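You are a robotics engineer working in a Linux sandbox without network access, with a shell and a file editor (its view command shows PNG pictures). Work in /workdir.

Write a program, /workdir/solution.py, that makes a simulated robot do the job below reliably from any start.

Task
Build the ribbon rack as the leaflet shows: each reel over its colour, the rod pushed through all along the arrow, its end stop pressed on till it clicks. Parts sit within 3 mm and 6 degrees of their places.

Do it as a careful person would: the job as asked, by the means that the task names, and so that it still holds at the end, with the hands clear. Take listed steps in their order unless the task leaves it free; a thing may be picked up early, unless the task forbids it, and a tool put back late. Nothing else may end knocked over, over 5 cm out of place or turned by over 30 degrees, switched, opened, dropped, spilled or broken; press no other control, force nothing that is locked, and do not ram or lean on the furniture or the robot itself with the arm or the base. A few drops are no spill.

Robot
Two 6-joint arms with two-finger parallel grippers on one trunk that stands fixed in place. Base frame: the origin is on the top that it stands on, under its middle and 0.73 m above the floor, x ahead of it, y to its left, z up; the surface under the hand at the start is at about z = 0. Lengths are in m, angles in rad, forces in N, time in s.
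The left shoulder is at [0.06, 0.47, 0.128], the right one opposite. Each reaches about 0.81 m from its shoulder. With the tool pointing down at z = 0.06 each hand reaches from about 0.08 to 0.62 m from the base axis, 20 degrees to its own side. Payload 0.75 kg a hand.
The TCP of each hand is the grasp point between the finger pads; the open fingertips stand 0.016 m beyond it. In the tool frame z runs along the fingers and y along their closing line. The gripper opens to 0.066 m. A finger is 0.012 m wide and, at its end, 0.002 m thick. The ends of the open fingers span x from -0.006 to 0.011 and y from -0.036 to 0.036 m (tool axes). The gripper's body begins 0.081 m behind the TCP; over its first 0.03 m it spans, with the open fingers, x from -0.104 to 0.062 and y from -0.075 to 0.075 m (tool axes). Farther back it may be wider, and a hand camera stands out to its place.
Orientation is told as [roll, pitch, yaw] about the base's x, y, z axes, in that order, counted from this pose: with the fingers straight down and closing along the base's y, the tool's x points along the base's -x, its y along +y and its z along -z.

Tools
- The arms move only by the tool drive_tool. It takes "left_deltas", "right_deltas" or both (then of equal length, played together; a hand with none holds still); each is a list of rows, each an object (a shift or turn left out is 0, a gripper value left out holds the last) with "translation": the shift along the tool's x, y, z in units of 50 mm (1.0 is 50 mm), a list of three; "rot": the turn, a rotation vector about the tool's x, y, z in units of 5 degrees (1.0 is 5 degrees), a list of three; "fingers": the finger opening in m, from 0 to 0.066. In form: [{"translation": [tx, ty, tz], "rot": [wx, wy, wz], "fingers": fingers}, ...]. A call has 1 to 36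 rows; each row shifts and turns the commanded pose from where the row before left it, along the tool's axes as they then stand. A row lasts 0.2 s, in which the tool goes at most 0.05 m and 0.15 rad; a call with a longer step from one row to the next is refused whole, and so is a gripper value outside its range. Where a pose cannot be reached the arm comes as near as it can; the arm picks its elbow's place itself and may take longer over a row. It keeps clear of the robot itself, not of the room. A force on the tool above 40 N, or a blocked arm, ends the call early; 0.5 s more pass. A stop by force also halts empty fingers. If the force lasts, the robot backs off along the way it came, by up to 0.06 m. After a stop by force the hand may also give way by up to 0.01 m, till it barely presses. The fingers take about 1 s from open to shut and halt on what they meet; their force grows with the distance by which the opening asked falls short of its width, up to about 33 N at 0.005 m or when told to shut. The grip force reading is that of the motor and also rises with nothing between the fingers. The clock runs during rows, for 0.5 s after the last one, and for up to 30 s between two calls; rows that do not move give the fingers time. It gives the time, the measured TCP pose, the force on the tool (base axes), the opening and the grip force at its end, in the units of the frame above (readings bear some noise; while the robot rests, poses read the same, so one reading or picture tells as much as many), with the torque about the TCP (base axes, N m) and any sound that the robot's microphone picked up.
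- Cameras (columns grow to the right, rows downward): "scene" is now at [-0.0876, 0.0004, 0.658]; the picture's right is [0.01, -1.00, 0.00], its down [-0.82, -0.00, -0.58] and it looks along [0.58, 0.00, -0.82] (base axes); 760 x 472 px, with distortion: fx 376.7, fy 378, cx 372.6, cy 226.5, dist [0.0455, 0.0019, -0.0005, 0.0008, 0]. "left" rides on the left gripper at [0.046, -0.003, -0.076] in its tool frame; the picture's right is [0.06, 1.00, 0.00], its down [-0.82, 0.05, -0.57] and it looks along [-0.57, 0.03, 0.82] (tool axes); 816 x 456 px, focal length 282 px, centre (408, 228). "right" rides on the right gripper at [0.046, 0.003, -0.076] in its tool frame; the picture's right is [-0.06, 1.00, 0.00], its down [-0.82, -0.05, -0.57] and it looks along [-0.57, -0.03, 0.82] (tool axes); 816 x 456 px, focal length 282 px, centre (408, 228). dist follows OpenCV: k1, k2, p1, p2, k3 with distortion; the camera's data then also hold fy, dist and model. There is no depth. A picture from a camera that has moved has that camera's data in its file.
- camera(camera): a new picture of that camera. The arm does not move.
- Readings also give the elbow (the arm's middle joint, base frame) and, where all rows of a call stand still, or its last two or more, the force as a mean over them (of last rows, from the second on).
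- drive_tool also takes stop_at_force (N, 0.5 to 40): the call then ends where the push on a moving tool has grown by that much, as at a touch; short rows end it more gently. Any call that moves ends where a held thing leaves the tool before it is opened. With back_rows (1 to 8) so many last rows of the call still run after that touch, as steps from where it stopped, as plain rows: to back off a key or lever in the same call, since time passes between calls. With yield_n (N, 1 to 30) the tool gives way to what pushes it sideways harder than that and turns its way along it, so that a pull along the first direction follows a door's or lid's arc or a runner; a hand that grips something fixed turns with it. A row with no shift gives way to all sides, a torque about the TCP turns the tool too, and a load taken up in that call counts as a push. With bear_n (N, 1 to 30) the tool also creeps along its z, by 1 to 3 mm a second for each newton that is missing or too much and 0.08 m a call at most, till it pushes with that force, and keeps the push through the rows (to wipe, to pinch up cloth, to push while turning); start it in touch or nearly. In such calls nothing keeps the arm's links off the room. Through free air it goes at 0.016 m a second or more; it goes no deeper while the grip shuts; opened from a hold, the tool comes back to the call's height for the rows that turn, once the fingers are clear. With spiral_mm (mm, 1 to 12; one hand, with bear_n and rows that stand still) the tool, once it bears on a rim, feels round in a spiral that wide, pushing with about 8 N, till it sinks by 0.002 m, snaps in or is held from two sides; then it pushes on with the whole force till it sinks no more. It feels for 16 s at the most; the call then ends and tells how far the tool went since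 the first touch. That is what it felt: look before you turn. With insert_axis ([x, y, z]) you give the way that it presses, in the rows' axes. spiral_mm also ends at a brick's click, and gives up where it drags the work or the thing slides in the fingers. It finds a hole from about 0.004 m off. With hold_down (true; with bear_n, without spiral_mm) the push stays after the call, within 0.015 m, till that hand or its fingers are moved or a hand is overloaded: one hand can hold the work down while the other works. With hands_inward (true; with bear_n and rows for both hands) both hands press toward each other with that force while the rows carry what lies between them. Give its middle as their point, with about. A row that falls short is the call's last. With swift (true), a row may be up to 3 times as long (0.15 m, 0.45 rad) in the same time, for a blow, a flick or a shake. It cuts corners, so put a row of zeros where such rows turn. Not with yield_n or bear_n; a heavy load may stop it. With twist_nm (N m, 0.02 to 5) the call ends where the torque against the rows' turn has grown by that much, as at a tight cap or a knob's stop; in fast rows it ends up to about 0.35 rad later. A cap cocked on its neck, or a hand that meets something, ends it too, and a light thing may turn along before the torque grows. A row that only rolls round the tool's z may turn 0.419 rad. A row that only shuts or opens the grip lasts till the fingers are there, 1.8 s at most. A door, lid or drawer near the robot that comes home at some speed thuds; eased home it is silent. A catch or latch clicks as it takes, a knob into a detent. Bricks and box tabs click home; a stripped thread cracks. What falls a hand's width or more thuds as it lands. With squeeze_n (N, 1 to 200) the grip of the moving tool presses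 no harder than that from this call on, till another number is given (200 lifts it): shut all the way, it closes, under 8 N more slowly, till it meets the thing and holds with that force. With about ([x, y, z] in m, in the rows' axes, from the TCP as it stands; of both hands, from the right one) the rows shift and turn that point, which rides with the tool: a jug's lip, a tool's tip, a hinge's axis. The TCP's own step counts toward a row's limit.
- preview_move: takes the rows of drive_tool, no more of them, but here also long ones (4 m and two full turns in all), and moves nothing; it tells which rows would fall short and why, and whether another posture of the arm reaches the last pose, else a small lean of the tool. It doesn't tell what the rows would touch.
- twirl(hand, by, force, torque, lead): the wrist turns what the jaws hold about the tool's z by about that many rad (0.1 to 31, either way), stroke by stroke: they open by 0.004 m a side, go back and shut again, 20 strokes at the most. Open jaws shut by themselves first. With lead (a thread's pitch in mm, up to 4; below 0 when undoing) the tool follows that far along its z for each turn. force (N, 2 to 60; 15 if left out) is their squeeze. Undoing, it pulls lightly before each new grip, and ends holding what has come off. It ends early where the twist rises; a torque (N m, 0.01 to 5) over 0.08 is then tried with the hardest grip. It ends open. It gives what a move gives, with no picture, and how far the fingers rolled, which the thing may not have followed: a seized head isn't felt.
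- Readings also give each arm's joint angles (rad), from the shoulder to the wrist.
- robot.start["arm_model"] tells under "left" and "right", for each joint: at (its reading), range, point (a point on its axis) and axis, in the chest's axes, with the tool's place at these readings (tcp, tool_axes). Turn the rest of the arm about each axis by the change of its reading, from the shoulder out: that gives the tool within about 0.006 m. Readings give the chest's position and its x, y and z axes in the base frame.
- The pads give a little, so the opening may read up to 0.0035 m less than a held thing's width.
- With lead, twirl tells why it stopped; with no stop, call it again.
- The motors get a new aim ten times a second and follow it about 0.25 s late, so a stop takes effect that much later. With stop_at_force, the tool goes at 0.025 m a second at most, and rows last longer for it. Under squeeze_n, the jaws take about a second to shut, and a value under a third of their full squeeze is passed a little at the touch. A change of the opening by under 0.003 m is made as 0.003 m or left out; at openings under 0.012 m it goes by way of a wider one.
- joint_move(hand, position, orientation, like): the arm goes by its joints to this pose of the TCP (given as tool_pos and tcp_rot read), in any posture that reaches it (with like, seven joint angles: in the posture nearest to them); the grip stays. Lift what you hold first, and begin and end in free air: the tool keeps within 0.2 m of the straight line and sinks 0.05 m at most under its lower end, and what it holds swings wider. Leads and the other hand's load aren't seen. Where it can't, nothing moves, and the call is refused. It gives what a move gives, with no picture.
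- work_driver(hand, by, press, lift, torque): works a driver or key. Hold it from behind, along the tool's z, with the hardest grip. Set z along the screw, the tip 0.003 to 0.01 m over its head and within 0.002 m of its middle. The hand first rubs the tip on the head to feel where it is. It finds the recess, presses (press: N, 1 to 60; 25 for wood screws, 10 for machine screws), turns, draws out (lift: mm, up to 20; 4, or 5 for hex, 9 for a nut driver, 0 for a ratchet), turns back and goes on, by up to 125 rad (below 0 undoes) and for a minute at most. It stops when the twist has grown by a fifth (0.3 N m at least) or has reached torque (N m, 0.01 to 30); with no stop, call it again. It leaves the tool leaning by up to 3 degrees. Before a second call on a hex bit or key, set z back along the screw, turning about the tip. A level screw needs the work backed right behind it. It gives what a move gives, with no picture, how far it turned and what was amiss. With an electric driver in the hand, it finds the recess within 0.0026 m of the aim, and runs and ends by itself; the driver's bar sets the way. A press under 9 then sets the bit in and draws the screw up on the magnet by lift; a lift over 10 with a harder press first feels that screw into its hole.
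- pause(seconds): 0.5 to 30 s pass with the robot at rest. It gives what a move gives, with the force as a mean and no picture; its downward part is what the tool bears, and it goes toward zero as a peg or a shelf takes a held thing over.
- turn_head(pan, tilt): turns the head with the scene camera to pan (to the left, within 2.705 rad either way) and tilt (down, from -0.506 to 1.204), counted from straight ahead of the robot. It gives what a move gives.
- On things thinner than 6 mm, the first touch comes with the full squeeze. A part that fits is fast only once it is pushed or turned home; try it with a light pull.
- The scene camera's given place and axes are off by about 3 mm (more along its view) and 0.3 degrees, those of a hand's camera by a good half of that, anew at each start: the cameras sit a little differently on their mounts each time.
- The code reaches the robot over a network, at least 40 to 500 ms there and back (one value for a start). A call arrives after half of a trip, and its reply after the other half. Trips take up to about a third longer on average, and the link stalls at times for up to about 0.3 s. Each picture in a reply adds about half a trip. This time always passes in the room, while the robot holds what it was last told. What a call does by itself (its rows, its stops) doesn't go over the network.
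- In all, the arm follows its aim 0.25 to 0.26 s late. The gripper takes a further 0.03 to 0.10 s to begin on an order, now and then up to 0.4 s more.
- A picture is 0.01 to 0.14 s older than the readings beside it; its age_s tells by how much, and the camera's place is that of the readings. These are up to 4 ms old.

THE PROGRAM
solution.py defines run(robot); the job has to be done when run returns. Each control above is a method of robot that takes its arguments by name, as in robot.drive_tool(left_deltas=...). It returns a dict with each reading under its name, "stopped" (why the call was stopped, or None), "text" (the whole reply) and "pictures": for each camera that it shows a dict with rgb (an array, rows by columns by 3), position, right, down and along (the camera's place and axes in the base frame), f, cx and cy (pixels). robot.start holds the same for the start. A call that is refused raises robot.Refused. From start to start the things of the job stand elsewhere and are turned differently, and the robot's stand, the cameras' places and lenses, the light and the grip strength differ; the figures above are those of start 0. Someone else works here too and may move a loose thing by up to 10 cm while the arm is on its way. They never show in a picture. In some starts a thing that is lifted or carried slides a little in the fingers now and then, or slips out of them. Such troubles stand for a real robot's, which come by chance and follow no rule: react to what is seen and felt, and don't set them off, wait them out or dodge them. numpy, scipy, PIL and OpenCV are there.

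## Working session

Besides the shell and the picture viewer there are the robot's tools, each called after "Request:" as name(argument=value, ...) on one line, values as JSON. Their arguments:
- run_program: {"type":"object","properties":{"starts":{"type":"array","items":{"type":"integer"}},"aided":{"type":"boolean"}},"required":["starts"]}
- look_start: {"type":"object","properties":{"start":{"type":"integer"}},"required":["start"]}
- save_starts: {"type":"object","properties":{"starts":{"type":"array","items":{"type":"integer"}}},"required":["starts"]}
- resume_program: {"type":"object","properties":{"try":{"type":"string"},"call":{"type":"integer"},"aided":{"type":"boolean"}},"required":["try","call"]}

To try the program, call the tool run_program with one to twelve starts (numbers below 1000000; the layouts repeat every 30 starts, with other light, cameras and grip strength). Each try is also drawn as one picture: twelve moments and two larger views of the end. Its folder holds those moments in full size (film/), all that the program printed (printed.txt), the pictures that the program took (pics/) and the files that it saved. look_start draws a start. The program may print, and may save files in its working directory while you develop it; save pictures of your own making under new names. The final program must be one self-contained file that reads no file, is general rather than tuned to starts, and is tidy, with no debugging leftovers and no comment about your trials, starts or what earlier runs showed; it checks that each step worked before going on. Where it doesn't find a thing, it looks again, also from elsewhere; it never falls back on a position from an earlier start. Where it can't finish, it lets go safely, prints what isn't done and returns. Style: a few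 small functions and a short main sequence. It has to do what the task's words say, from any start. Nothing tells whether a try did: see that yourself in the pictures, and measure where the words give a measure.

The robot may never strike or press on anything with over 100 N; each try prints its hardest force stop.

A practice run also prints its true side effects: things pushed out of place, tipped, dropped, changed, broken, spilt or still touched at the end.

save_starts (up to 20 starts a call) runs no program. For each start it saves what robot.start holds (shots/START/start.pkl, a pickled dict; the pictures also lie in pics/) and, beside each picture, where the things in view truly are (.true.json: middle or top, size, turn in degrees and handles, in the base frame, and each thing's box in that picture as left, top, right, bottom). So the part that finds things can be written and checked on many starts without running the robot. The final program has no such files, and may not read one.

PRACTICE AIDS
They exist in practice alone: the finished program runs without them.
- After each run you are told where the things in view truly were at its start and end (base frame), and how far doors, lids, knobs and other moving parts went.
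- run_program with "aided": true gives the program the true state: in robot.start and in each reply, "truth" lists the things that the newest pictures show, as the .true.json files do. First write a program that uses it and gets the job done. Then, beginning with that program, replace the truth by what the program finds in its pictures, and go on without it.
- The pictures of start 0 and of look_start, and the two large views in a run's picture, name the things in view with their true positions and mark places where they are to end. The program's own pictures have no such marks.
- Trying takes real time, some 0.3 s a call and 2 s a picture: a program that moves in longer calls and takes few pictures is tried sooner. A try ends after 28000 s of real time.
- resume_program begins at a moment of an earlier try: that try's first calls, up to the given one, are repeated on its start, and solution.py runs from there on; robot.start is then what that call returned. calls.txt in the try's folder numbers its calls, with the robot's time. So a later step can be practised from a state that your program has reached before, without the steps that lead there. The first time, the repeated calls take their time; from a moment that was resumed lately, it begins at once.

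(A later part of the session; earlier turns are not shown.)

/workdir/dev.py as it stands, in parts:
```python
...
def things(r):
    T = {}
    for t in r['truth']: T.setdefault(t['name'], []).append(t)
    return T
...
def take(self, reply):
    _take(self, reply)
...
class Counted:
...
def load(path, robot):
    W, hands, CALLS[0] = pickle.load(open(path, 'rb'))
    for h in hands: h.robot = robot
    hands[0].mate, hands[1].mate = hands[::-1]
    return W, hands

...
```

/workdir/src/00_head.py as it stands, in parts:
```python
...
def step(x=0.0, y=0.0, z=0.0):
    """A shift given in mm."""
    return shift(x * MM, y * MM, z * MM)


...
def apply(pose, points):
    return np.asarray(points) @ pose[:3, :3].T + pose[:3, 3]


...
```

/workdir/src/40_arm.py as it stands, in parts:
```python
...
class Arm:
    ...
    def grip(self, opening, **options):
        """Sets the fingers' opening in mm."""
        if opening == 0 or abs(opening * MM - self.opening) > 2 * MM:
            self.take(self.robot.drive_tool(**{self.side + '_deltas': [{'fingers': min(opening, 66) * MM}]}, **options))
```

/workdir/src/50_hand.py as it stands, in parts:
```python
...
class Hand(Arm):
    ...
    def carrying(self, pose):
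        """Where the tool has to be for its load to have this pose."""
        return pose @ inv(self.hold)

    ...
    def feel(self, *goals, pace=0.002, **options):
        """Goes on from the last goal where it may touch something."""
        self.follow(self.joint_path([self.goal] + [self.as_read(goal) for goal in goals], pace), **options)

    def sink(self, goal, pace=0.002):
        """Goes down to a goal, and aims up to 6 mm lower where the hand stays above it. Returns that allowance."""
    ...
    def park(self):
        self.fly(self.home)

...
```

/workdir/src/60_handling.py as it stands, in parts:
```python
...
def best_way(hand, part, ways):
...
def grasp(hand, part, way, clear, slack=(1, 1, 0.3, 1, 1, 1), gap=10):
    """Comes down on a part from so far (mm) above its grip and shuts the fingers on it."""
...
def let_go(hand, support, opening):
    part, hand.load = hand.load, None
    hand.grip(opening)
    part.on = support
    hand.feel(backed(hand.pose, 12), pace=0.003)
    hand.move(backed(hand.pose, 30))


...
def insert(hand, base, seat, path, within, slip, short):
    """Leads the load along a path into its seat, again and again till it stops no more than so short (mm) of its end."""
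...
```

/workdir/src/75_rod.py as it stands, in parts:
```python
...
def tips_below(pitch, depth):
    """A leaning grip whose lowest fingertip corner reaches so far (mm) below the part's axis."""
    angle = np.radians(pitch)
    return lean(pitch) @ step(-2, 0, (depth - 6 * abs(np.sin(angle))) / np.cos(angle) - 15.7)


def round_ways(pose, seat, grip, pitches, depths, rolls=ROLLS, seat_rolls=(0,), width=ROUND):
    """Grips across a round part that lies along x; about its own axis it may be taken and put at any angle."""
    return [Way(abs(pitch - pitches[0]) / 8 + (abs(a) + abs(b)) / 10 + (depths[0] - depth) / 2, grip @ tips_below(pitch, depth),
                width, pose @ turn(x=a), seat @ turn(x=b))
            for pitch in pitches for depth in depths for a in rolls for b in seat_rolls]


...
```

```bash
cd /workdir; cat > solution.py <<'E'
import sys; sys.path.insert(0,'/workdir')
from dev import *
def run(robot):
    robot = Counted(robot); t0 = time.time()
    K, hands = load('/workdir/runs/042_start62/rod.state', robot); base = K.base; L, R = hands; rod = K.rod; sc = K.scale
    def tell(n, name, h):
        T = things(robot.camera(camera='scene')); t = T.get(name, [None])[0]
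        if t: print(n, h.reply['time'], 'F', h.reply[h.side+'_finger_force'], 'w', h.opening, 'rel', (apply(inv(h.pose), t['centre'])*1000).round(), t['foot_top_z'], t['tilt'])
    def trial(h, part, name, ways, up, opening, **o):
        support = part.on; way = best_way(h, part, ways); home = way.taken_as
        grasp(h, part, way, 25, **o); h.feel(step(z=up) @ h.pose, pace=.003); tell('up', name, h)
        for i in range(2):
            h.take(robot.pause(seconds=25)); tell('  pause', name, h)
        h.sink(h.carrying(home)); let_go(h, support, opening); part.pose = home
    for x in (-50, -75):
        print('rod', x); trial(R, rod, 'reel rod', round_ways(rod.pose, rod.pose, step(x), (30,), (12,), (0,), width=9.8), 7, 24)
    R.park(); L.grip(66)
    for x, d in ((-60, 16), (-75, 20), (-85, 16)):
        print('scale', x, d); trial(L, sc, 'brass inch scale', [Way(0, step(x, 0, 30) @ tips_below(15, d), 3, sc.pose @ a, sc.pose @ a) for a in FLIPS], 7, 14, gap=14)
E
```

```text
(no output)
```

Request:
resume_program(try="042_start62", call=407, aided=true)

```text
start 62: the program crashed; ended at 847 s after 34 calls; force stops 1, the hardest at 48 N; side effects: rr rod rest is still touched; picture: runs/044_start62/film.png
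truly, at the start (base frame, m): rack base middle [0.318, -0.002, 0.021], turned -86.0 degrees; divider middle [0.248, 0.402, 0.037], turned -90.0 degrees; divider middle [0.248, 0.358, 0.037], turned -90.0 degrees; divider middle [0.248, 0.314, 0.037], turned -90.0 degrees; divider middle [0.248, 0.27, 0.037], turned -90.0 degrees; divider middle [0.249, 0.226, 0.037], turned -90.0 degrees; divider middle [0.249, 0.182, 0.037], turned -90.0 degrees; red ribbon reel middle [0.359, 0.289, 0.034], turned -9.0 degrees; yellow ribbon reel middle [0.385, 0.452, 0.034], turned -9.0 degrees; green ribbon reel middle [0.35, 0.235, 0.034], turned -9.0 degrees; blue ribbon reel middle [0.367, 0.343, 0.034], turned -9.0 degrees; purple ribbon reel middle [0.376, 0.398, 0.034], turned -9.0 degrees; reel rod middle [0.239, -0.293, 0.025], turned 0.0 degrees; guide bar middle [0.476, -0.357, 0.005], turned 110.0 degrees; brass inch scale middle [0.179, -0.012, 0.019], turned -87.0 degrees; black end stop middle [0.29, -0.291, 0.016], turned -180.0 degrees
truly, at the end (base frame, m): rack base middle [0.318, -0.002, 0.021], turned -86.0 degrees; divider middle [0.33, 0.099, 0.041], turned -86.0 degrees; divider middle [0.333, 0.059, 0.041], turned -86.0 degrees; divider middle [0.335, 0.019, 0.041], turned -86.0 degrees; divider middle [0.338, -0.021, 0.041], turned -86.0 degrees; divider middle [0.34, -0.061, 0.041], turned -86.0 degrees; divider middle [0.343, -0.1, 0.041], turned -86.0 degrees; red ribbon reel middle [0.331, 0.08, 0.051], turned 4.0 degrees; yellow ribbon reel middle [0.334, 0.039, 0.051], turned -2.0 degrees; green ribbon reel middle [0.336, -0.001, 0.051], turned -176.0 degrees; blue ribbon reel middle [0.339, -0.04, 0.051], turned -176.0 degrees; purple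 ribbon reel middle [0.342, -0.081, 0.052], turned -176.0 degrees; reel rod middle [0.25, -0.288, 0.025], turned 0.0 degrees; guide bar middle [0.476, -0.357, 0.005], turned 110.0 degrees; brass inch scale middle [0.179, -0.012, 0.019], turned -87.0 degrees; black end stop middle [0.301, -0.286, 0.016], turned 180.0 degrees
rod -50
up 771.0 F 21.8 w 0.009 rel [-43.   0.  31.] [0.02, 0.047] 90
  pause 797.3 F 20.8 w 0.009 rel [-42.   0.  32.] [0.023, 0.049] 90
  pause 823.5 F 20.5 w 0.009 rel [-42.   1.  32.] [0.023, 0.05] 90
rod -75
Traceback (most recent call last):
  File "solution.py", line 16, in run
    print('rod', x); trial(R, rod, 'reel rod', round_ways(rod.pose, rod.pose, step(x), (30,), (12,), (0,), width=9.8), 7, 24)
                     ~~~~~^^^^^^^^^^^^^^^^^^^^^^^^^^^^^^^^^^^^^^^^^^^^^^^^^^^^^^^^^^^^^^^^^^^^^^^^^^^^^^^^^^^^^^^^^^^^^^^^^^^
  File "solution.py", line 11, in trial
    grasp(h, part, way, 25, **o); h.feel(step(z=up) @ h.pose, pace=.003); tell('up', name, h)
    ~~~~~^^^^^^^^^^^^^^^^^^^^^^^
  File "/workdir/src/60_handling.py", line 65, in grasp
    hand.sink(goal, pace=0.005)
    ~~~~~~~~~^^^^^^^^^^^^^^^^^^
  File "/workdir/src/50_hand.py", line 69, in sink
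    self.feel(shift(z=-extra) @ goal, pace=pace)
    ~~~~~~~~~^^^^^^^^^^^^^^^^^^^^^^^^^^^^^^^^^^^
  File "/workdir/src/50_hand.py", line 63, in feel
    self.follow(self.joint_path([self.goal] + [self.as_read(goal) for goal in goals], pace), **options)
    ~~~~~~~~~~~^^^^^^^^^^^^^^^^^^^^^^^^^^^^^^^^^^^^^^^^^^^^^^^^^^^^^^^^^^^^^^^^^^^^^^^^^^^^^^^^^^^^^^^^
  File "/workdir/src/40_arm.py", line 124, in follow
    self.play_out(aims, **options)
    ~~~~~~~~~~~~~^^^^^^^^^^^^^^^^^
  File "/workdir/dev.py", line 61, in play_out
    try: _play(self, aims, **o)
         ~~~~~^^^^^^^^^^^^^^^^^
  File "/workdir/src/40_arm.py", line 93, in play_out
    raise Trouble(f"the {self.side} arm was stopped: {self.reply['stopped'] or 'out of reach'}")
dev.Trouble: the right arm was stopped: stopped in row 5 (right hand): the force on the tool passed its limit at 48 N (the readings are from after the stop); the commanded pose is now the measured one
```

```bash
cd /workdir; wc -l src/*; cat build.py; cat dev.py; cat src/00_head* src/10_shapes* src/20_models*
```

```text
   63 src/00_head.py
   82 src/10_shapes.py
   69 src/20_models.py
  213 src/30_vision.py
   96 src/35_find.py
   37 src/36_kit.py
  137 src/40_arm.py
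  140 src/50_hand.py
  126 src/60_handling.py
   77 src/70_steps.py
  163 src/75_rod.py
   44 src/78_bar.py
   70 src/90_main.py
 1317 total
import glob, sys
text = ''.join(open(f).read() for f in sorted(glob.glob('/workdir/src/*.py')))
if 'dev' in sys.argv:
    open('/workdir/solution.py', 'w').write("import sys; sys.path.insert(0,'/workdir')\nfrom dev import *\n")
else:
    open('/workdir/solution.py', 'w').write(''.join(l for l in text.splitlines(True) if not l.rstrip().endswith('# dev')))
import glob, pickle, time, json, sys
for _f in sorted(glob.glob('/workdir/src/*.py')):
    exec(compile(open(_f).read(), _f, 'exec'), globals())
np.set_printoptions(precision=3, suppress=True, linewidth=170)
from mont import mont
def things(r):
    T = {}
    for t in r['truth']: T.setdefault(t['name'], []).append(t)
    return T
def flat(t): return shift(*t['centre'][:2]) @ turn(z=t['yaw'])
def tool_of(r, h):
    P = shift(*r[h+'_tool_pos']); P[:3,:3] = Rotation.from_euler('xyz', r[h+'_tcp_rot']).as_matrix() @ np.diag([-1.,1,-1]); return P
def mmdeg(t): return np.r_[t[:3]*1000, t[3:]].round(2)
def draw(view, bodies, others=(), s=1, spacing=3, raw=None):
    a = cv2.resize(np.uint8(view.rgb if raw is None else raw)[..., ::-1], None, fx=s, fy=s, interpolation=cv2.INTER_CUBIC)
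    o = Outline(view, list(bodies), list(others), spacing); m = o.matches(view)
    for p, k in zip(view.project(o.points)[0], m):
        cv2.circle(a, tuple(np.int32(((p+.5)*s-.5)*16)), 10 if s > 1 else 6, (0, 255, 0) if k > .5 else (0, 255, 255) if k > .2 else (0, 0, 255), -1, cv2.LINE_AA, 4)
    return a
def snap(robot, state, cam, name):
    c = robot.camera(camera=cam)
    pickle.dump({'pic': c['pictures'][cam], 'truth': c.get('truth'), 'r': {k: v for k, v in state.items() if k not in ('pictures',)}, 'cam': cam}, open('%s.pkl' % name, 'wb'))
    return c
def P(xyz, yaw=0, pitch=0, roll=0): return shift(*xyz) @ turn(z=yaw) @ turn(y=pitch) @ turn(x=roll) @ DOWN
def note(*a):
    out=[]
    for x in a:
        if isinstance(x, np.ndarray) and x.shape == (6,): out.append('['+' '.join('%.1f' % v for v in mmdeg(x))+']')
        elif isinstance(x, (float, np.floating)): out.append('%.2f' % x)
        else: out.append(str(x))
    with open('log.txt', 'a') as f: print(*out, file=f)
COUNT=[0]
def shot(hand, view, name, bodies=None, s=1):
    bodies = bodies or [b for b in hand.world if norm(b.pose[:3,3]-hand.pose[:3,3])<.2+b.shape.radius]
    cv2.imwrite('d%03d_%s.jpg' % (COUNT[0], name), draw(view, bodies, hand.clutter(bodies), s=s)); note('  [d%03d_%s call %d]' % (COUNT[0], name, CALLS[0])); COUNT[0]+=1
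def true_world(start):
    T = things(start); W = {}
    W['base'] = Body('base', BASE, flat(T['rack base'][0]))
    c = np.array([t['centre'] for t in T['divider']]); m = c.mean(0); d = c[-1]-c[0]; yaw = np.degrees(np.arctan2(d[1], d[0]))
    W['divider tray'] = Body('divider tray', DIVIDER_TRAY, shift(*m[:2]) @ turn(z=yaw))
    for i in range(6): W['divider%d' % i] = Body('divider%d' % i, DIVIDER, W['divider tray'].pose @ shift((2.5-i)*.044, 0, .006))
    c = {k: np.array(T[k+' ribbon reel'][0]['centre']) for k in RIBBONS}; yaw = T['red ribbon reel'][0]['yaw']-90
    W['reel tray'] = Body('reel tray', REEL_TRAY, shift(*np.mean(list(c.values()), 0)[:2]) @ turn(z=yaw))
    for k in RIBBONS: W[k] = Body(k, REELS[k], shift(*c[k]) @ turn(z=yaw))
    t = T['reel rod'][0]; W['rod tray'] = Body('rod tray', ROD_TRAY, flat(t) @ turn(z=90)); W['rod'] = Body('rod', ROD, W['rod tray'].pose @ shift(z=.025))
    W['stop'] = Body('stop', STOP, W['rod tray'].pose @ shift(0, -.051, .016))
    W['bar'] = Body('bar', BAR, flat(T['guide bar'][0]))
    W['scale tray'] = Body('scale tray', SCALE_TRAY, flat(T['brass inch scale'][0])); W['scale'] = Body('scale', SCALE, W['scale tray'].pose @ shift(z=.004))
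    for k, b in W.items():
        if k.startswith('divider'): b.on = W['divider tray']
        if k in RIBBONS: b.on = W['reel tray']
        if k in ('rod', 'stop'): b.on = W['rod tray']
        if k == 'scale': b.on = W['scale tray']
    return W
LOG=[]
_take=Arm.take
def take(self, reply):
    _take(self, reply)
_play=Arm.play_out
def play_out(self, aims, **o):
    try: _play(self, aims, **o)
    finally:
        LOG.append(dict(side=self.side, t=self.reply['time'], aim=self.inverse(aims[-1]), q=self.joints, f=self.force, m=np.array(self.reply[self.side+'_torque']), n=len(aims)))
        if len(LOG) % 10 == 0: pickle.dump(LOG, open('log.pkl', 'wb'))
Arm.play_out=play_out
def truth_of(robot, name, near, cam='scene'):
    T = things(robot.camera(camera=cam)).get(name, [])
    return min(T, key=lambda t: norm(np.array(t['centre'])-near)) if T else None

CALLS=[0]
class Counted:
    def __init__(self, robot): self.r = robot; self.start = robot.start; self.Refused = robot.Refused
    def __getattr__(self, name):
        f = getattr(self.r, name)
        def g(**k):
            CALLS[0] += 1
            return f(**k)
        return g
def begin(robot):
    W = true_world(robot.start); world = list(W.values())
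    hands = [Hand(robot, side, world) for side in ('left', 'right')]
    hands[0].mate, hands[1].mate = hands[::-1]
    for a in hands:
        p = [.3, .4*a.sign, .26]
        a.take(robot.joint_move(hand=a.side, position=p, orientation=[0, 0, 0])); a.aim = P(p)
        a.calibrate()
    return W, hands
def save(name, W, hands):
    r = hands[0].robot
    for h in hands: h.robot = None
    pickle.dump((W, hands, CALLS[0]), open(name.replace(' ', '_') + '.state', 'wb'))
    for h in hands: h.robot = r
    note('SAVED', name, 'after call', CALLS[0], 'time', max(h.reply['time'] for h in hands))
def load(path, robot):
    W, hands, CALLS[0] = pickle.load(open(path, 'rb'))
    for h in hands: h.robot = robot
    hands[0].mate, hands[1].mate = hands[::-1]
    return W, hands

SIGHTS=[]
_sight=Hand.sight
def sight(self, support, *a, **k):
    v=_sight(self, support, *a, **k)
    SIGHTS.append((self.side, support.name, self.reading, self.pose, self.load and self.load.name)); pickle.dump(SIGHTS, open('sights.pkl','wb'))
    return v
Hand.sight=sight
def keep(hand, view, name):
    r=hand.robot; hand.robot=hand.mate.robot=None; sl=view.slopes; view.slopes=None; rgb=view.rgb; view.rgb=np.float16(rgb)
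    pickle.dump((hand, view), open(name+'.view','wb')); hand.robot=hand.mate.robot=r; view.slopes=sl; view.rgb=rgb
def reshape(W):
    for k, b in W.items():
        b.shape = DIVIDER if k[:-1] == 'divider' else REELS[k] if k in REELS else globals()[k.upper().replace(' ', '_')]
def true_in(robot, name, frame, cam):
    T = things(robot.camera(camera=cam)); t = T.get(name, [None])[0]
    if t: return (apply(inv(frame), t['centre'])*1000).round(1).tolist(), t.get('yaw'), t.get('tilt'), t.get('foot_top_z'), T.get('rack base', [{}])[0].get('centre')
def overview(view, kit):
    cv2.imwrite('d%03d_scene.jpg' % COUNT[0], draw(view, list(kit), [], s=2)); note('  [d%03d_scene call %d]' % (COUNT[0], CALLS[0])); COUNT[0]+=1
"""Builds the ribbon rack: dividers, reels, rod, end stop, guide bar and scale.

Every thing has a small model of convex solids whose outline is fitted to the pictures.
The hands are steered by what their own cameras see of the held part and of its place.
Lengths are in metres, angles in degrees, and poses are 4 x 4 matrices.
"""
from collections import namedtuple

import cv2
import numpy as np
from scipy.optimize import linear_sum_assignment
from scipy.spatial import ConvexHull, Delaunay
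from scipy.spatial.transform import Rotation

MM = 0.001


# ---------------------------------------------------------------- poses

def shift(x=0.0, y=0.0, z=0.0):
    pose = np.eye(4)
    pose[:3, 3] = x, y, z
    return pose


def turn(x=0.0, y=0.0, z=0.0):
    pose = np.eye(4)
    pose[:3, :3] = cv2.Rodrigues(np.radians([x, y, z]))[0]
    return pose


def from_twist(twist):
    return shift(*twist[:3]) @ turn(*twist[3:])


def to_twist(pose):
    return np.r_[pose[:3, 3], Rotation.from_matrix(pose[:3, :3]).as_rotvec(degrees=True)]


def in_metres(twist):
    """A twist given in mm and degrees."""
    return np.multiply(twist, (MM, MM, MM, 1, 1, 1))


def step(x=0.0, y=0.0, z=0.0):
    """A shift given in mm."""
    return shift(x * MM, y * MM, z * MM)


def between(a, b):
    """Shift and turn from pose a to pose b, in the axes of a."""
    return to_twist(inv(a) @ b)


def apply(pose, points):
    return np.asarray(points) @ pose[:3, :3].T + pose[:3, 3]


def heading(pose):
    return np.degrees(np.arctan2(pose[1, 0], pose[0, 0]))


inv, norm = np.linalg.inv, np.linalg.norm


# ---------------------------------------------------------------- shapes

class Shape:
    """Convex solids, each given in mm as (first end polygon, second end polygon, colour)."""

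    def __init__(self, solids):
        normals, offsets, ends, faces, owners, starts = [], [], [], [], [], []
        for index, (a, b, _) in enumerate(solids):
            a, b = np.array(a) * MM, np.array(b) * MM
            a2, b2, first, count = np.roll(a, -1, 0), np.roll(b, -1, 0), len(normals), len(a)
            normal = np.vstack([np.cross(b2 - a, b - a2), np.cross(a, a2).sum(0), np.cross(b, b2).sum(0)])
            normal /= norm(normal, axis=1, keepdims=True)
            on_face = np.vstack([a, a[0], b[0]])
            normal *= np.sign(((on_face - (a + b).mean(0) / 2) * normal).sum(1))[:, None]
            starts.append(first)
            normals += list(normal)
            offsets += list((normal * on_face).sum(1))
            for i in range(count):
                ends += [(a[i], b[i]), (a[i], a2[i]), (b[i], b2[i])]
                faces += [(first + i, first + other) for other in ((i - 1) % count, count, count + 1)]
                owners += [index] * 3
        self.normals, self.offsets, self.starts = np.float32(normals), np.float32(offsets), starts
        self.ends, self.faces, self.owners = np.array(ends), np.array(faces), np.array(owners)
        self.colours = np.array([solid[2] for solid in solids], float)
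        self.corners = self.ends[:, 0]
        self.radius = norm(self.ends, axis=2).max()

    def silhouette(self, eye):
        facing = self.normals @ eye > self.offsets
        rim = facing[self.faces[:, 0]] != facing[self.faces[:, 1]]
        return self.ends[rim], self.owners[rim]

    def distance(self, points):
        """About how far the nearest of these points is from the shape."""
        return np.maximum.reduceat(points @ self.normals.T - self.offsets, self.starts, axis=1).min()

    def cast(self, eye, rays):
        """Depth of the first solid on each ray, its index and the index of its face."""
        depth, (solid, face) = np.full(len(rays), np.inf), np.zeros((2, len(rays)), int)
        near = norm(np.cross(rays, eye), axis=1) < self.radius * norm(rays, axis=1)
        slope = np.float32(rays[near]) @ self.normals.T + np.float32(1e-12)
        cut = np.float32(self.offsets - self.normals @ eye) / slope
        enter = np.maximum.reduceat(np.where(slope < 0, cut, -np.inf), self.starts, axis=1)
        leave = np.minimum.reduceat(np.where(slope > 0, cut, np.inf), self.starts, axis=1)
        enter[(enter >= leave) | (enter < 0)] = np.inf
        depth[near], solid[near] = enter.min(1), enter.argmin(1)
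        face[near] = abs(cut - depth[near, None]).argmin(1)
        return depth, solid, face


def prism(axis, low, high, polygon, colour, upper=None):
    ends = (polygon, low), (polygon if upper is None else upper, high)
    return (*(np.insert(np.array(p, float), axis, at, axis=1) for p, at in ends), colour)


def box(x, y, z, colour):
    return prism(2, *z, [(x[0], y[0]), (x[1], y[0]), (x[1], y[1]), (x[0], y[1])], colour)


def disc(axis, low, high, radius, colour, at=(0, 0), upper=None, sides=20):
    angles = np.arange(sides) * 2 * np.pi / sides
    ring = np.c_[np.cos(angles), np.sin(angles)] * (1 + 3.3 / sides ** 2)
    return prism(axis, low, high, ring * radius + at, colour, ring * (upper or radius) + at)


def spots(half, radius, colour, at=(0, 0), sides=20):
    """Round marks on the two faces of a part that is twice so thick along x."""
    return [disc(0, *around(side * half, 0.02), radius, colour, at, sides=sides) for side in (-1, 1)]


def around(middle, half):
    return middle - half, middle + half


class Body:
    """A shape at a pose, and the body that it rests on (itself, where that is the table). A loose body is no landmark."""
    loose = False

    def __init__(self, name, shape, pose, on=None):
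        self.name, self.shape, self.pose, self.on = name, shape, pose, on or self


# ---------------------------------------------------------------- the things, in mm and RGB

TABLE, WALNUT, HOLLOW, BEECH = (123, 142, 121), (122, 86, 70), (36, 24, 18), (205, 165, 120)
WHITE, BRASS, STEEL, GREY, BLACK = (205, 198, 192), (205, 160, 60), (205, 207, 212), (130, 130, 138), (48, 48, 50)
RIBBONS = {'purple': (140, 85, 160), 'blue': (70, 100, 170), 'green': (75, 140, 88),
           'yellow': (230, 185, 60), 'red': (190, 58, 62)}
UNKNOWN = (np.nan,) * 3

DECK, ROW, PITCH, GROOVE, PEGS = 22, 18, 40, -48, ((-115, -28), (115, -28))
AXLE = DECK + 34.7
SLOTS = [PITCH * (i - 2.5) for i in range(6)]
CRADLES = {colour: PITCH * (2 - i) for i, colour in enumerate(RIBBONS)}


def base_shape():
    """x runs along the base to the arrow's end, y from the scale's groove to the reels."""
    face = DECK - 1, DECK + 0.02
    solids = [box((-139.5, 139.5), (-57.8, 57.8), (DECK - 16, DECK), WALNUT), box((-102.2, 102.2), around(GROOVE, 1.85), face, HOLLOW),
              box((125.6, 138), around(ROW, 4.9), face, WHITE),
              prism(2, *face, [(125.6, ROW - 12), (125.6, ROW + 12), (110.2, ROW)], WHITE)]
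    solids += [box(around(x, 6.2), around(ROW, 23.3), face, HOLLOW) for x in SLOTS]
    solids += [box(around(x, 11.9), around(ROW + side, 2.9), (DECK, DECK + 5.7), RIBBONS[colour])
               for colour, x in CRADLES.items() for side in (-19, 19)]
    for at in PEGS:
        solids += [disc(2, DECK, DECK + 4, 6.4, BRASS, at, sides=12), disc(2, DECK, DECK + 17, 2.75, BRASS, at, sides=8),
                   disc(2, DECK + 17, DECK + 20.3, 2.75, BRASS, at, upper=1.5, sides=8)]
    return Shape(solids)


def divider_shape():
    corner = [(9 + 14 * np.cos(a), 47 + 14 * np.sin(a)) for a in np.linspace(0, np.pi / 2, 5)]
    return Shape([prism(0, -6, 6, [(-23, 0), (23, 0)] + corner + [(-y, z) for y, z in corner[::-1]], BEECH),
                  *spots(6, 5.7, (90, 68, 52), (0, 47), sides=12)])


def reel_shape(colour):
    return Shape([disc(0, -12, -10.4, 29, WHITE, sides=32), disc(0, 10.4, 12, 29, WHITE, sides=32),
                  disc(0, -11, 11, 26.8, colour, sides=32), *spots(12, 22, colour), *spots(12.02, 13, WHITE)])


def finger_shape(side, tip, root, back, colour):
    """A tapering finger; tip and root are given as (least x, greatest x, thickness, z)."""
    ends = [[(x0, -back * side), (x1, -back * side), (x1, y * side), (x0, y * side)] for x0, x1, y, _ in (tip, root)]
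    return prism(2, tip[3], root[3], ends[0], colour, ends[1])


BASE, DIVIDER = base_shape(), divider_shape()
REELS, ANY_REEL = {name: reel_shape(colour) for name, colour in RIBBONS.items()}, reel_shape(UNKNOWN)
ROD = Shape([disc(0, -125.5, -103.5, 10.8, BLACK), disc(0, -103.5, 118, 4.9, STEEL, sides=16),
             disc(0, 118, 125.5, 4.9, STEEL, upper=1.8, sides=16)])
STOP = Shape([disc(0, -11, 9, 10.8, BLACK), disc(0, 9, 11, 10.8, BLACK, upper=8.5), disc(0, -11.02, -10.9, 5.2, (5, 5, 5))])
BAR = Shape([box((-125, 125), (-7, 7), (0, 10), BEECH)] + [disc(2, 9.9, 10.02, 3.5, HOLLOW, (x, 0), sides=12) for x, _ in PEGS])
SCALE = Shape([box((-101.6, 101.6), (-1.45, 1.45), (0, 30), (210, 175, 80))])
DIVIDER_TRAY = Shape([box((-130, 130), (-32.2, 32.2), (0, 12.5), GREY)])
REEL_TRAY = Shape([box((-135, 135), (-30, 30), (0, 4.5), GREY)])
ROD_TRAY = Shape([box((-125, 126), (-66, 18), (0, 4.5), (150, 148, 155))])
SCALE_TRAY = Shape([box((-60, 60), (-16, 16), (0, 12), GREY)])
FINGERTIPS = {side: Shape([finger_shape(side, (-1.85, 8, 1.85, 15.7), (-7.9, 17, 11, -20.3), 0, BLACK)]) for side in (-1, 1)}
FINGER_ROOTS = {side: Shape([finger_shape(side, (-10, 19, 13, -18), (-14, 27, 19, -45), 1, UNKNOWN),
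                             box((-14, 32), (-side, 24 * side), (-64, -45), UNKNOWN)]) for side in (-1, 1)}
FINGER_MASKS = {side: Shape([finger_shape(side, (-3, 9.2, 2.8, 17), (-9.5, 18.5, 12.5, -20), 0.6, UNKNOWN)]) for side in (-1, 1)}
FINGER_POINTS = np.array([(np.interp(-z, (-15.7, 20, 45), xs), y * np.interp(-z, (-15.7, 20, 45), (1.85, 11, 19)), z)
                          for z in np.arange(15.7, -60, -5) for xs in ((-1.85, -8, -14), (3, 4, 6), (8, 17, 27)) for y in (0, 1)])


def finger_bodies(tool, opening, kinds=(FINGER_MASKS, FINGER_ROOTS)):
    return [Body('finger', shapes[side], tool @ shift(y=side * opening / 2)) for shapes in kinds for side in (-1, 1)]
```

```bash
cd /workdir; cat src/30_vision* src/35_find*
```

```text
# ---------------------------------------------------------------- fitting outlines to pictures

SHADE = 0.45


def tone(rgb):
    """Log brightness and log chroma: their steps do not depend on exposure or colour cast."""
    r, g, b = np.moveaxis(np.log(rgb + 10.0), -1, 0)
    return np.stack([(r + g + b) * 0.15, r - g, (r + g) * 0.4 - b * 0.8], -1)


class View:
    """A picture without lens distortion, and the pose of its camera."""

    def __init__(self, picture):
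        rgb, self.f = picture['rgb'], picture['f']
        self.centre = np.array([picture['cx'], picture['cy']]) - 0.5
        if 'dist' in picture:
            lens, plain = (np.array([[self.f, 0, self.centre[0]], [0, fy, self.centre[1]], [0, 0, 1]])
                           for fy in (picture['fy'], self.f))
            rgb = cv2.undistort(rgb, lens, np.array(picture['dist']), None, plain)
        self.rgb = cv2.GaussianBlur(np.float32(rgb), (0, 0), 0.7)
        self.size = np.array(rgb.shape[1::-1])
        self.pose = shift(*picture['position'])
        axes = np.c_[picture['right'], picture['down'], picture['along']]
        self.pose[:3, :3] = Rotation.from_matrix(axes).as_matrix()
        self.slopes = None

    def project(self, points):
        local = apply(inv(self.pose), points)
        return self.centre + self.f * local[..., :2] / np.maximum(local[..., 2:], 0.005), local[..., 2]

    def rays(self, pixels):
        return np.c_[(pixels - self.centre) / self.f, np.ones(len(pixels))] @ self.pose[:3, :3].T

    def on_level(self, pixels, height):
        rays, eye = self.rays(pixels), self.pose[:3, 3]
        return eye + rays * ((height - eye[2]) / np.minimum(rays[:, 2:], -1e-3))

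    def sample(self, pixels):
        return cv2.remap(self.rgb, np.float32(pixels), None, cv2.INTER_LINEAR, borderMode=cv2.BORDER_REPLICATE)

    def cast(self, bodies, pixels):
        """Depth, body index, solid index, colour and how much darker it may look, as the models give them at these pixels."""
        rays, count = self.rays(pixels), len(pixels)
        depth, body, solid = np.full(count, np.inf), np.full(count, -1), np.zeros(count, int)
        colour, shade = np.tile(np.array(TABLE, float), (count, 1)), np.zeros(count)
        for index, b in enumerate(bodies):
            d, s, face = b.shape.cast(apply(inv(b.pose), self.pose[:3, 3]), rays @ b.pose[:3, :3])
            hit = d < depth
            depth[hit], body[hit], solid[hit], colour[hit] = d[hit], index, s[hit], b.shape.colours[s[hit]]
            shade[hit] = SHADE * (1 - np.maximum(b.shape.normals[face[hit]] @ b.pose[2, :3], 0))
        return depth, body, solid, colour, shade


class Outline:
    """Points on the visible outlines of some bodies, with the step in tone that each should show."""

    def __init__(self, view, bodies, others, spacing):
        ends, owners = [], []
        for index, b in enumerate(bodies):
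            e, s = b.shape.silhouette(apply(inv(b.pose), view.pose[:3, 3]))
            ends.append(apply(b.pose, e))
            owners.append(np.c_[np.full(len(s), index), s])
        ends, owners = np.vstack(ends), np.vstack(owners)
        pixels, depth = view.project(ends)
        depth = np.maximum(depth, 0.02)
        run = pixels[:, 1] - pixels[:, 0]
        length = np.minimum(norm(run, axis=1), 2000) + 1e-6
        total = np.cumsum(length)
        along = np.arange(spacing / 2, total[-1], spacing)
        edge = np.searchsorted(total, along)
        part = 1 - (total[edge] - along) / length[edge]
        part = part * depth[edge, 0] / (part * depth[edge, 0] + (1 - part) * depth[edge, 1])
        points = ends[edge, 0] + part[:, None] * (ends[edge, 1] - ends[edge, 0])
        pixels, depth = view.project(points)
        keep = (depth > 0.02) & (pixels > 3).all(1) & (pixels < view.size - 4).all(1)
        points, pixels, depth, edge = points[keep], pixels[keep], depth[keep], edge[keep]
        run = view.project(points + 1e-3 * (ends[edge, 1] - ends[edge, 0]))[0] - pixels
        normals = np.c_[run[:, 1], -run[:, 0]] / (norm(run, axis=1, keepdims=True) + 1e-12)
        sides = [view.cast(bodies + others, pixels + side * normals) for side in (-1.0, 1.0)]
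        own = [(body == owners[edge, 0]) & (solid == owners[edge, 1]) for _, body, solid, *_ in sides]
        behind = np.where(own[0], sides[1][0], sides[0][0]) > depth - 2 * MM
        steps = tone(sides[1][3]) - tone(sides[0][3])
        keep = (own[0] != own[1]) & behind & (norm(steps, axis=1) > 0.1)
        self.points, self.normals, self.steps = points[keep], normals[keep], steps[keep]
        self.leeway = np.c_[-sides[1][4], sides[0][4]][keep]

    def likeness(self, seen):
        """Size of each step seen (points along the last axis but one), of the step wanted, and how alike they are."""
        wanted = np.broadcast_to(np.float32(self.steps), seen.shape).copy()
        wanted[..., 0] = np.clip(seen[..., 0], *(self.steps[:, :1] + self.leeway).T)
        size, least = (np.sqrt(np.einsum('...i,...i', a, a)) + 1e-6 for a in (seen, wanted))
        return size, np.maximum(least, 0.2), np.maximum(np.einsum('...i,...i', seen, wanted) / size / least, 0)

    def responses(self, view, reach):
        """How well each place along each point's normal looks like its edge."""
        offsets = np.arange(-reach - 2, reach + 3)
        across = view.project(self.points)[0][:, None] + offsets[:, None] * self.normals[:, None]
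        tangents = (self.normals[:, ::-1] * (1.3, -1.3))[:, None]
        rgb = sum(view.sample(across + k * tangents) for k in (-1, 0, 1)) / 3
        tones = tone(rgb)
        size, wanted, likeness = self.likeness((tones[:, 4:] - tones[:, :-4]).swapaxes(0, 1))
        strength = (np.minimum(size / np.minimum(0.5 * wanted, 0.3), 1) * likeness ** 1.5).T
        slope = norm(rgb[:, 3:-1] - rgb[:, 1:-3], axis=2)
        before, here, after = slope[:, :-2], slope[:, 1:-1], slope[:, 2:]
        peak = (here >= before) & (here > after)
        fraction = 0.5 * (before - after) / np.minimum(before - 2 * here + after, -1e-6)
        return offsets[3:-3] + np.clip(fraction, -0.5, 0.5), strength[:, 1:-1] * peak

    def matches(self, view, within=1.3):
        """For each point, from 0 to 1, how clearly its edge lies where the model has it."""
        if not len(self.points):
            return np.zeros(0)
        offsets, strength = self.responses(view, 4)
        return (strength * (abs(offsets) < within)).max(1)


def pixel_rates(view, points, pivot):
    """Motion of the points' pixels for each unit of a twist about the pivot."""
    rates = []
    for axis, unit in enumerate([1e-5] * 3 + [0.01] * 3):
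        motion = pivot @ from_twist(np.eye(6)[axis] * unit) @ inv(pivot)
        rates.append((view.project(apply(motion, points))[0] - view.project(points)[0]) / unit)
    return np.stack(rates, -1)


def move_bodies(bodies, pivot, twist):
    motion = pivot @ from_twist(twist) @ inv(pivot)
    for b in bodies:
        b.pose = motion @ b.pose
    return motion


def refine(view, bodies, others, pivot, slack, reaches, twist=None, spacing=4):
    """Moves the bodies as one onto their edges in the picture; returns the twist about the pivot."""
    twist = np.zeros(6) if twist is None else twist
    prior = 1 / np.square(slack)
    for reach in reaches:
        outline = Outline(view, bodies, others, spacing)
        if len(outline.points) < 8:
            break
        offsets, strength = outline.responses(view, int(2 * reach) + 2)
        rates = np.einsum('ni,nij->nj', outline.normals, pixel_rates(view, outline.points, pivot @ from_twist(twist)))
        step, rows = np.zeros(6), np.arange(len(rates))
        for width in np.geomspace(reach, max(reach / 3, 0.6), 5):
            miss = offsets - (rates @ step)[:, None]
            weight = strength ** 2 / (1 + (miss / width) ** 2) ** 2
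            best = weight.argmax(1)
            weighted = rates.T * weight[rows, best] / (0.5 + width ** 2)
            step = np.linalg.solve(weighted @ rates + np.diag(prior), weighted @ offsets[rows, best] - prior * twist)
        move_bodies(bodies, pivot @ from_twist(twist), step)
        twist = to_twist(from_twist(twist) @ from_twist(step))
    return twist


def coarse_scores(view, outline, pivot, twists):
    """How well the outline lies on the picture's edges after each of many twists."""
    if view.slopes is None:
        tones = np.float32(tone(cv2.GaussianBlur(view.rgb, (0, 0), 1.6)))
        view.slopes = [cv2.Sobel(tones, cv2.CV_32F, dx, 1 - dx, scale=0.55) for dx in (1, 0)]
    local = apply(inv(pivot), outline.points)
    turned = np.einsum('kij,nj->kni', Rotation.from_rotvec(twists[:, 3:], degrees=True).as_matrix(), local)
    pixels = np.float32(view.project(apply(pivot, turned + twists[:, None, :3]))[0])
    slope = sum(cv2.remap(s, pixels, None, cv2.INTER_LINEAR) * np.float32(n)[:, None]
                for s, n in zip(view.slopes, outline.normals.T))
    size, wanted, likeness = outline.likeness(slope)
    return (np.minimum(size * likeness / np.minimum(0.5 * wanted, 0.3), 1) * likeness ** 2).mean(1)


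def agreement(view, bodies, others):
    """Share of the bodies' outline that the picture bears out, and the number of points that it rests on."""
    matches = Outline(view, bodies, others, 3).matches(view)
    return (matches.mean() if len(matches) > 7 else 0.0), len(matches)


def fit(view, bodies, others, pivot, slack, wide=True):
    """Fits the bodies within about twice the slack (three shifts, three turns about the pivot)."""
    slack, poses, seeds = np.array(slack, float), [b.pose for b in bodies], [np.zeros(6)]
    if wide:
        seeds += likely_twists(view, bodies, others, pivot, slack)
    results = []
    for seed in seeds:
        move_bodies(bodies, pivot, seed)
        twist = refine(view, bodies, others, pivot, slack, (5, 3, 1.5), seed)
        share, count = agreement(view, bodies, others)
        results.append((share * (1 - 0.01 * np.sum(np.square(twist / slack))), share, count, twist))
        for b, pose in zip(bodies, poses):
            b.pose = pose
    _, share, count, twist = max(results, key=lambda result: result[0])
    move_bodies(bodies, pivot, twist)
    return share, count, twist


def likely_twists(view, bodies, others, pivot, slack, wanted=3):
    """Starting points for a fit, from a random search that narrows round its best finds."""
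    outline, random = Outline(view, bodies, others, 4), np.random.default_rng(0)
    if len(outline.points) < 8:
        return []
    pick = random.permutation(len(outline.points))[:160]
    vars(outline).update({name: values[pick] for name, values in vars(outline).items()})
    twists = random.normal(size=(3000, 6)) * slack
    for spread in (0.3, 0.15, 0.08, 0):
        scores = coarse_scores(view, outline, pivot, twists) - 0.002 * np.square(twists / slack).sum(1)
        best = twists[np.argsort(-scores)[:40]]
        twists = np.vstack([best, np.repeat(best, 25, 0) + random.normal(size=(1000, 6)) * slack * spread])
    rates, found = pixel_rates(view, outline.points, pivot), []
    for twist in best:
        if all(norm(rates @ (twist - other), axis=1).mean() > 5 for other in found):
            found.append(twist)
    return found[:wanted]


# ---------------------------------------------------------------- searching the table

FOUND = 0.66
TONE_SPREAD = np.float32([0.6, 0.13, 0.16])
TABLE_TOP = np.mgrid[0.04:0.72:0.006, -0.62:0.62:0.006, 0:1].reshape(3, -1).T
TABLE_TONE = tone(np.array(TABLE))


def unlike(tones, wanted):
    """From 0 to 1, how much tones differ from the wanted ones; strong colours may differ more."""
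    square = np.square((tones - np.float32(wanted)) / TONE_SPREAD).sum(-1) / (1 + norm(wanted[..., 1:], axis=-1)) ** 2
    return square / (1 + square)


class Overview(View):
    """A picture of the whole table, its colour cast taken out by the table's own colour."""

    def __init__(self, picture):
        super().__init__(picture)
        self.tones = np.float32(tone(self.rgb))
        self.tones += TABLE_TONE - np.median(self.tones_at(TABLE_TOP[norm(TABLE_TOP - (0.28, 0, 0), axis=1) < 0.25]), axis=0)
        bare = TABLE_TOP[unlike(self.tones_at(TABLE_TOP), TABLE_TONE) < 0.1, :2]
        self.table = TABLE_TOP[Delaunay(bare[ConvexHull(bare).vertices]).find_simplex(TABLE_TOP[:, :2]) >= 0]

    def tones_at(self, points):
        pixels = np.clip(self.project(points)[0] + 0.5, 0, self.size - 1).astype(int)
        return self.tones[pixels[..., 1], pixels[..., 0]]

    def probes(self, bodies, others, count):
        """Points on some bodies and close round them, and the tones that they may show; an unknown colour is any ribbon's."""
        corners = self.project(np.vstack([apply(b.pose, b.shape.corners) for b in bodies]))[0]
        (left, top), (right, bottom) = np.clip([corners.min(0) - 5, corners.max(0) + 5], 0, self.size).astype(int)
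        grid = np.mgrid[left:right + 1, top:bottom + 1]
        pixels, size = grid.reshape(2, -1).T, grid.shape[1:]
        depth, body, _, colour, shade = self.cast(bodies + others, pixels)
        close = cv2.dilate(np.uint8((body >= 0) & (body < len(bodies))).reshape(size), np.ones((7, 7)))
        pick = np.random.default_rng(0).permutation(np.flatnonzero(close))[:count]
        paints = RIBBONS.values() if np.isnan(colour).any() else [TABLE]
        drawn = [np.float32(np.where(np.isnan(colour), paint, colour) * (1 - 0.8 * shade[:, None])) for paint in paints]
        wanted = [tone(cv2.GaussianBlur(d.reshape(*size, 3), (0, 0), 1.1).reshape(-1, 3)[pick]) for d in drawn]
        points = self.pose[:3, 3] + self.rays(pixels) * np.nan_to_num(depth, posinf=0)[:, None]
        return np.where(body[:, None] < 0, self.on_level(pixels, 0), points)[pick], np.array(wanted)

    def misfit(self, points, wanted):
        tones = self.tones_at(points)
        return np.min([unlike(tones, w[:points.shape[-2]]) for w in wanted], axis=0).mean(-1)

    def resemblance(self, bodies, others):
        """From 0 to 1, how well the picture bears out the colours and the edges of these bodies."""
        return 0.75 * (1 - self.misfit(*self.probes(bodies, others, 2000))) + 0.25 * agreement(self, bodies, others)[0]

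    def candidates(self, bodies, places):
        """The likeliest poses for the first body, with the rest fixed to it; yaws count from the line of sight."""
        home, ahead, found = bodies[0].pose, shift(0.32, self.pose[1, 3]), []
        bearings = np.arctan2(places[:, 1] - self.pose[1, 3], places[:, 0] - self.pose[0, 3])
        frames = np.tile(np.eye(4), (len(places), 1, 1))
        frames[:, :3, :3], frames[:, :3, 3] = Rotation.from_rotvec(np.outer(bearings, (0, 0, 1))).as_matrix(), places
        for yaw in np.arange(0, 360, min(0.7 / bodies[0].shape.radius, 15)):
            level = turn(z=yaw) @ shift(*-home[:2, 3]) @ home
            points, wanted = self.probes([Body(b.name, b.shape, ahead @ level @ inv(home) @ b.pose) for b in bodies], [], 600)
            best = frames
            for count, kept in ((25, 400), (120, 40), (600, 3)):
                misfit = self.misfit((points[:count] - ahead[:3, 3]) @ best[:, :3, :3].swapaxes(1, 2) + best[:, None, :3, 3], wanted)
                best = best[np.argsort(misfit)[:kept]]
            found += zip(np.sort(misfit), best @ level)
        poses = []
        for _, pose in sorted(found, key=lambda entry: entry[0]):
            if len(poses) < 4 and all(norm(between(pose, other) / in_metres([15] * 6)) > 1 for other in poses):
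                poses.append(pose)
        return poses

    def polish(self, bodies, others):
        """Slides and turns the bodies a little, first onto their colours and then onto their edges."""
        points, wanted = self.probes(bodies, others, 1200)
        pivot, best, random = shift(*bodies[0].pose[:3, 3]), np.zeros(6), np.random.default_rng(0)
        for spread in (8, 5, 3, 1.5):
            twists = [best, *(best + in_metres(random.normal(0, spread, (100, 6)) * (1, 1, 0, 0, 0, 0.3)))]
            best = twists[self.misfit(np.array([apply(pivot @ from_twist(t) @ inv(pivot), points) for t in twists]), wanted).argmin()]
        move_bodies(bodies, pivot, best)
        fit(self, bodies, others, pivot, in_metres((2, 2, 0.01, 0.01, 0.01, 1.5)), wide=False)

    def find(self, bodies, others, near=1.0):
        """Slides and turns the bodies as one to where the picture shows them best. Returns the resemblance there."""
        first, results = bodies[0], []
        places = self.table[norm(self.table[:, :2] - first.pose[:2, 3], axis=1) < near]
        height = apply(first.pose, first.shape.corners)[:, 2].mean()
        for pose in self.candidates(bodies, places[unlike(self.tones_at(places + (0, 0, height)), TABLE_TONE) > 0.2]):
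            move_bodies(bodies, np.eye(4), to_twist(pose @ inv(first.pose)))
            self.polish(bodies, others)
            results.append((self.resemblance(bodies, others), first.pose))
        note('   find', first.name, len(places), *[float(r[0]) for r in results])  # dev
        score, pose = max(results, key=lambda result: result[0], default=(0, first.pose))
        move_bodies(bodies, np.eye(4), to_twist(pose @ inv(first.pose)))
        return score
```

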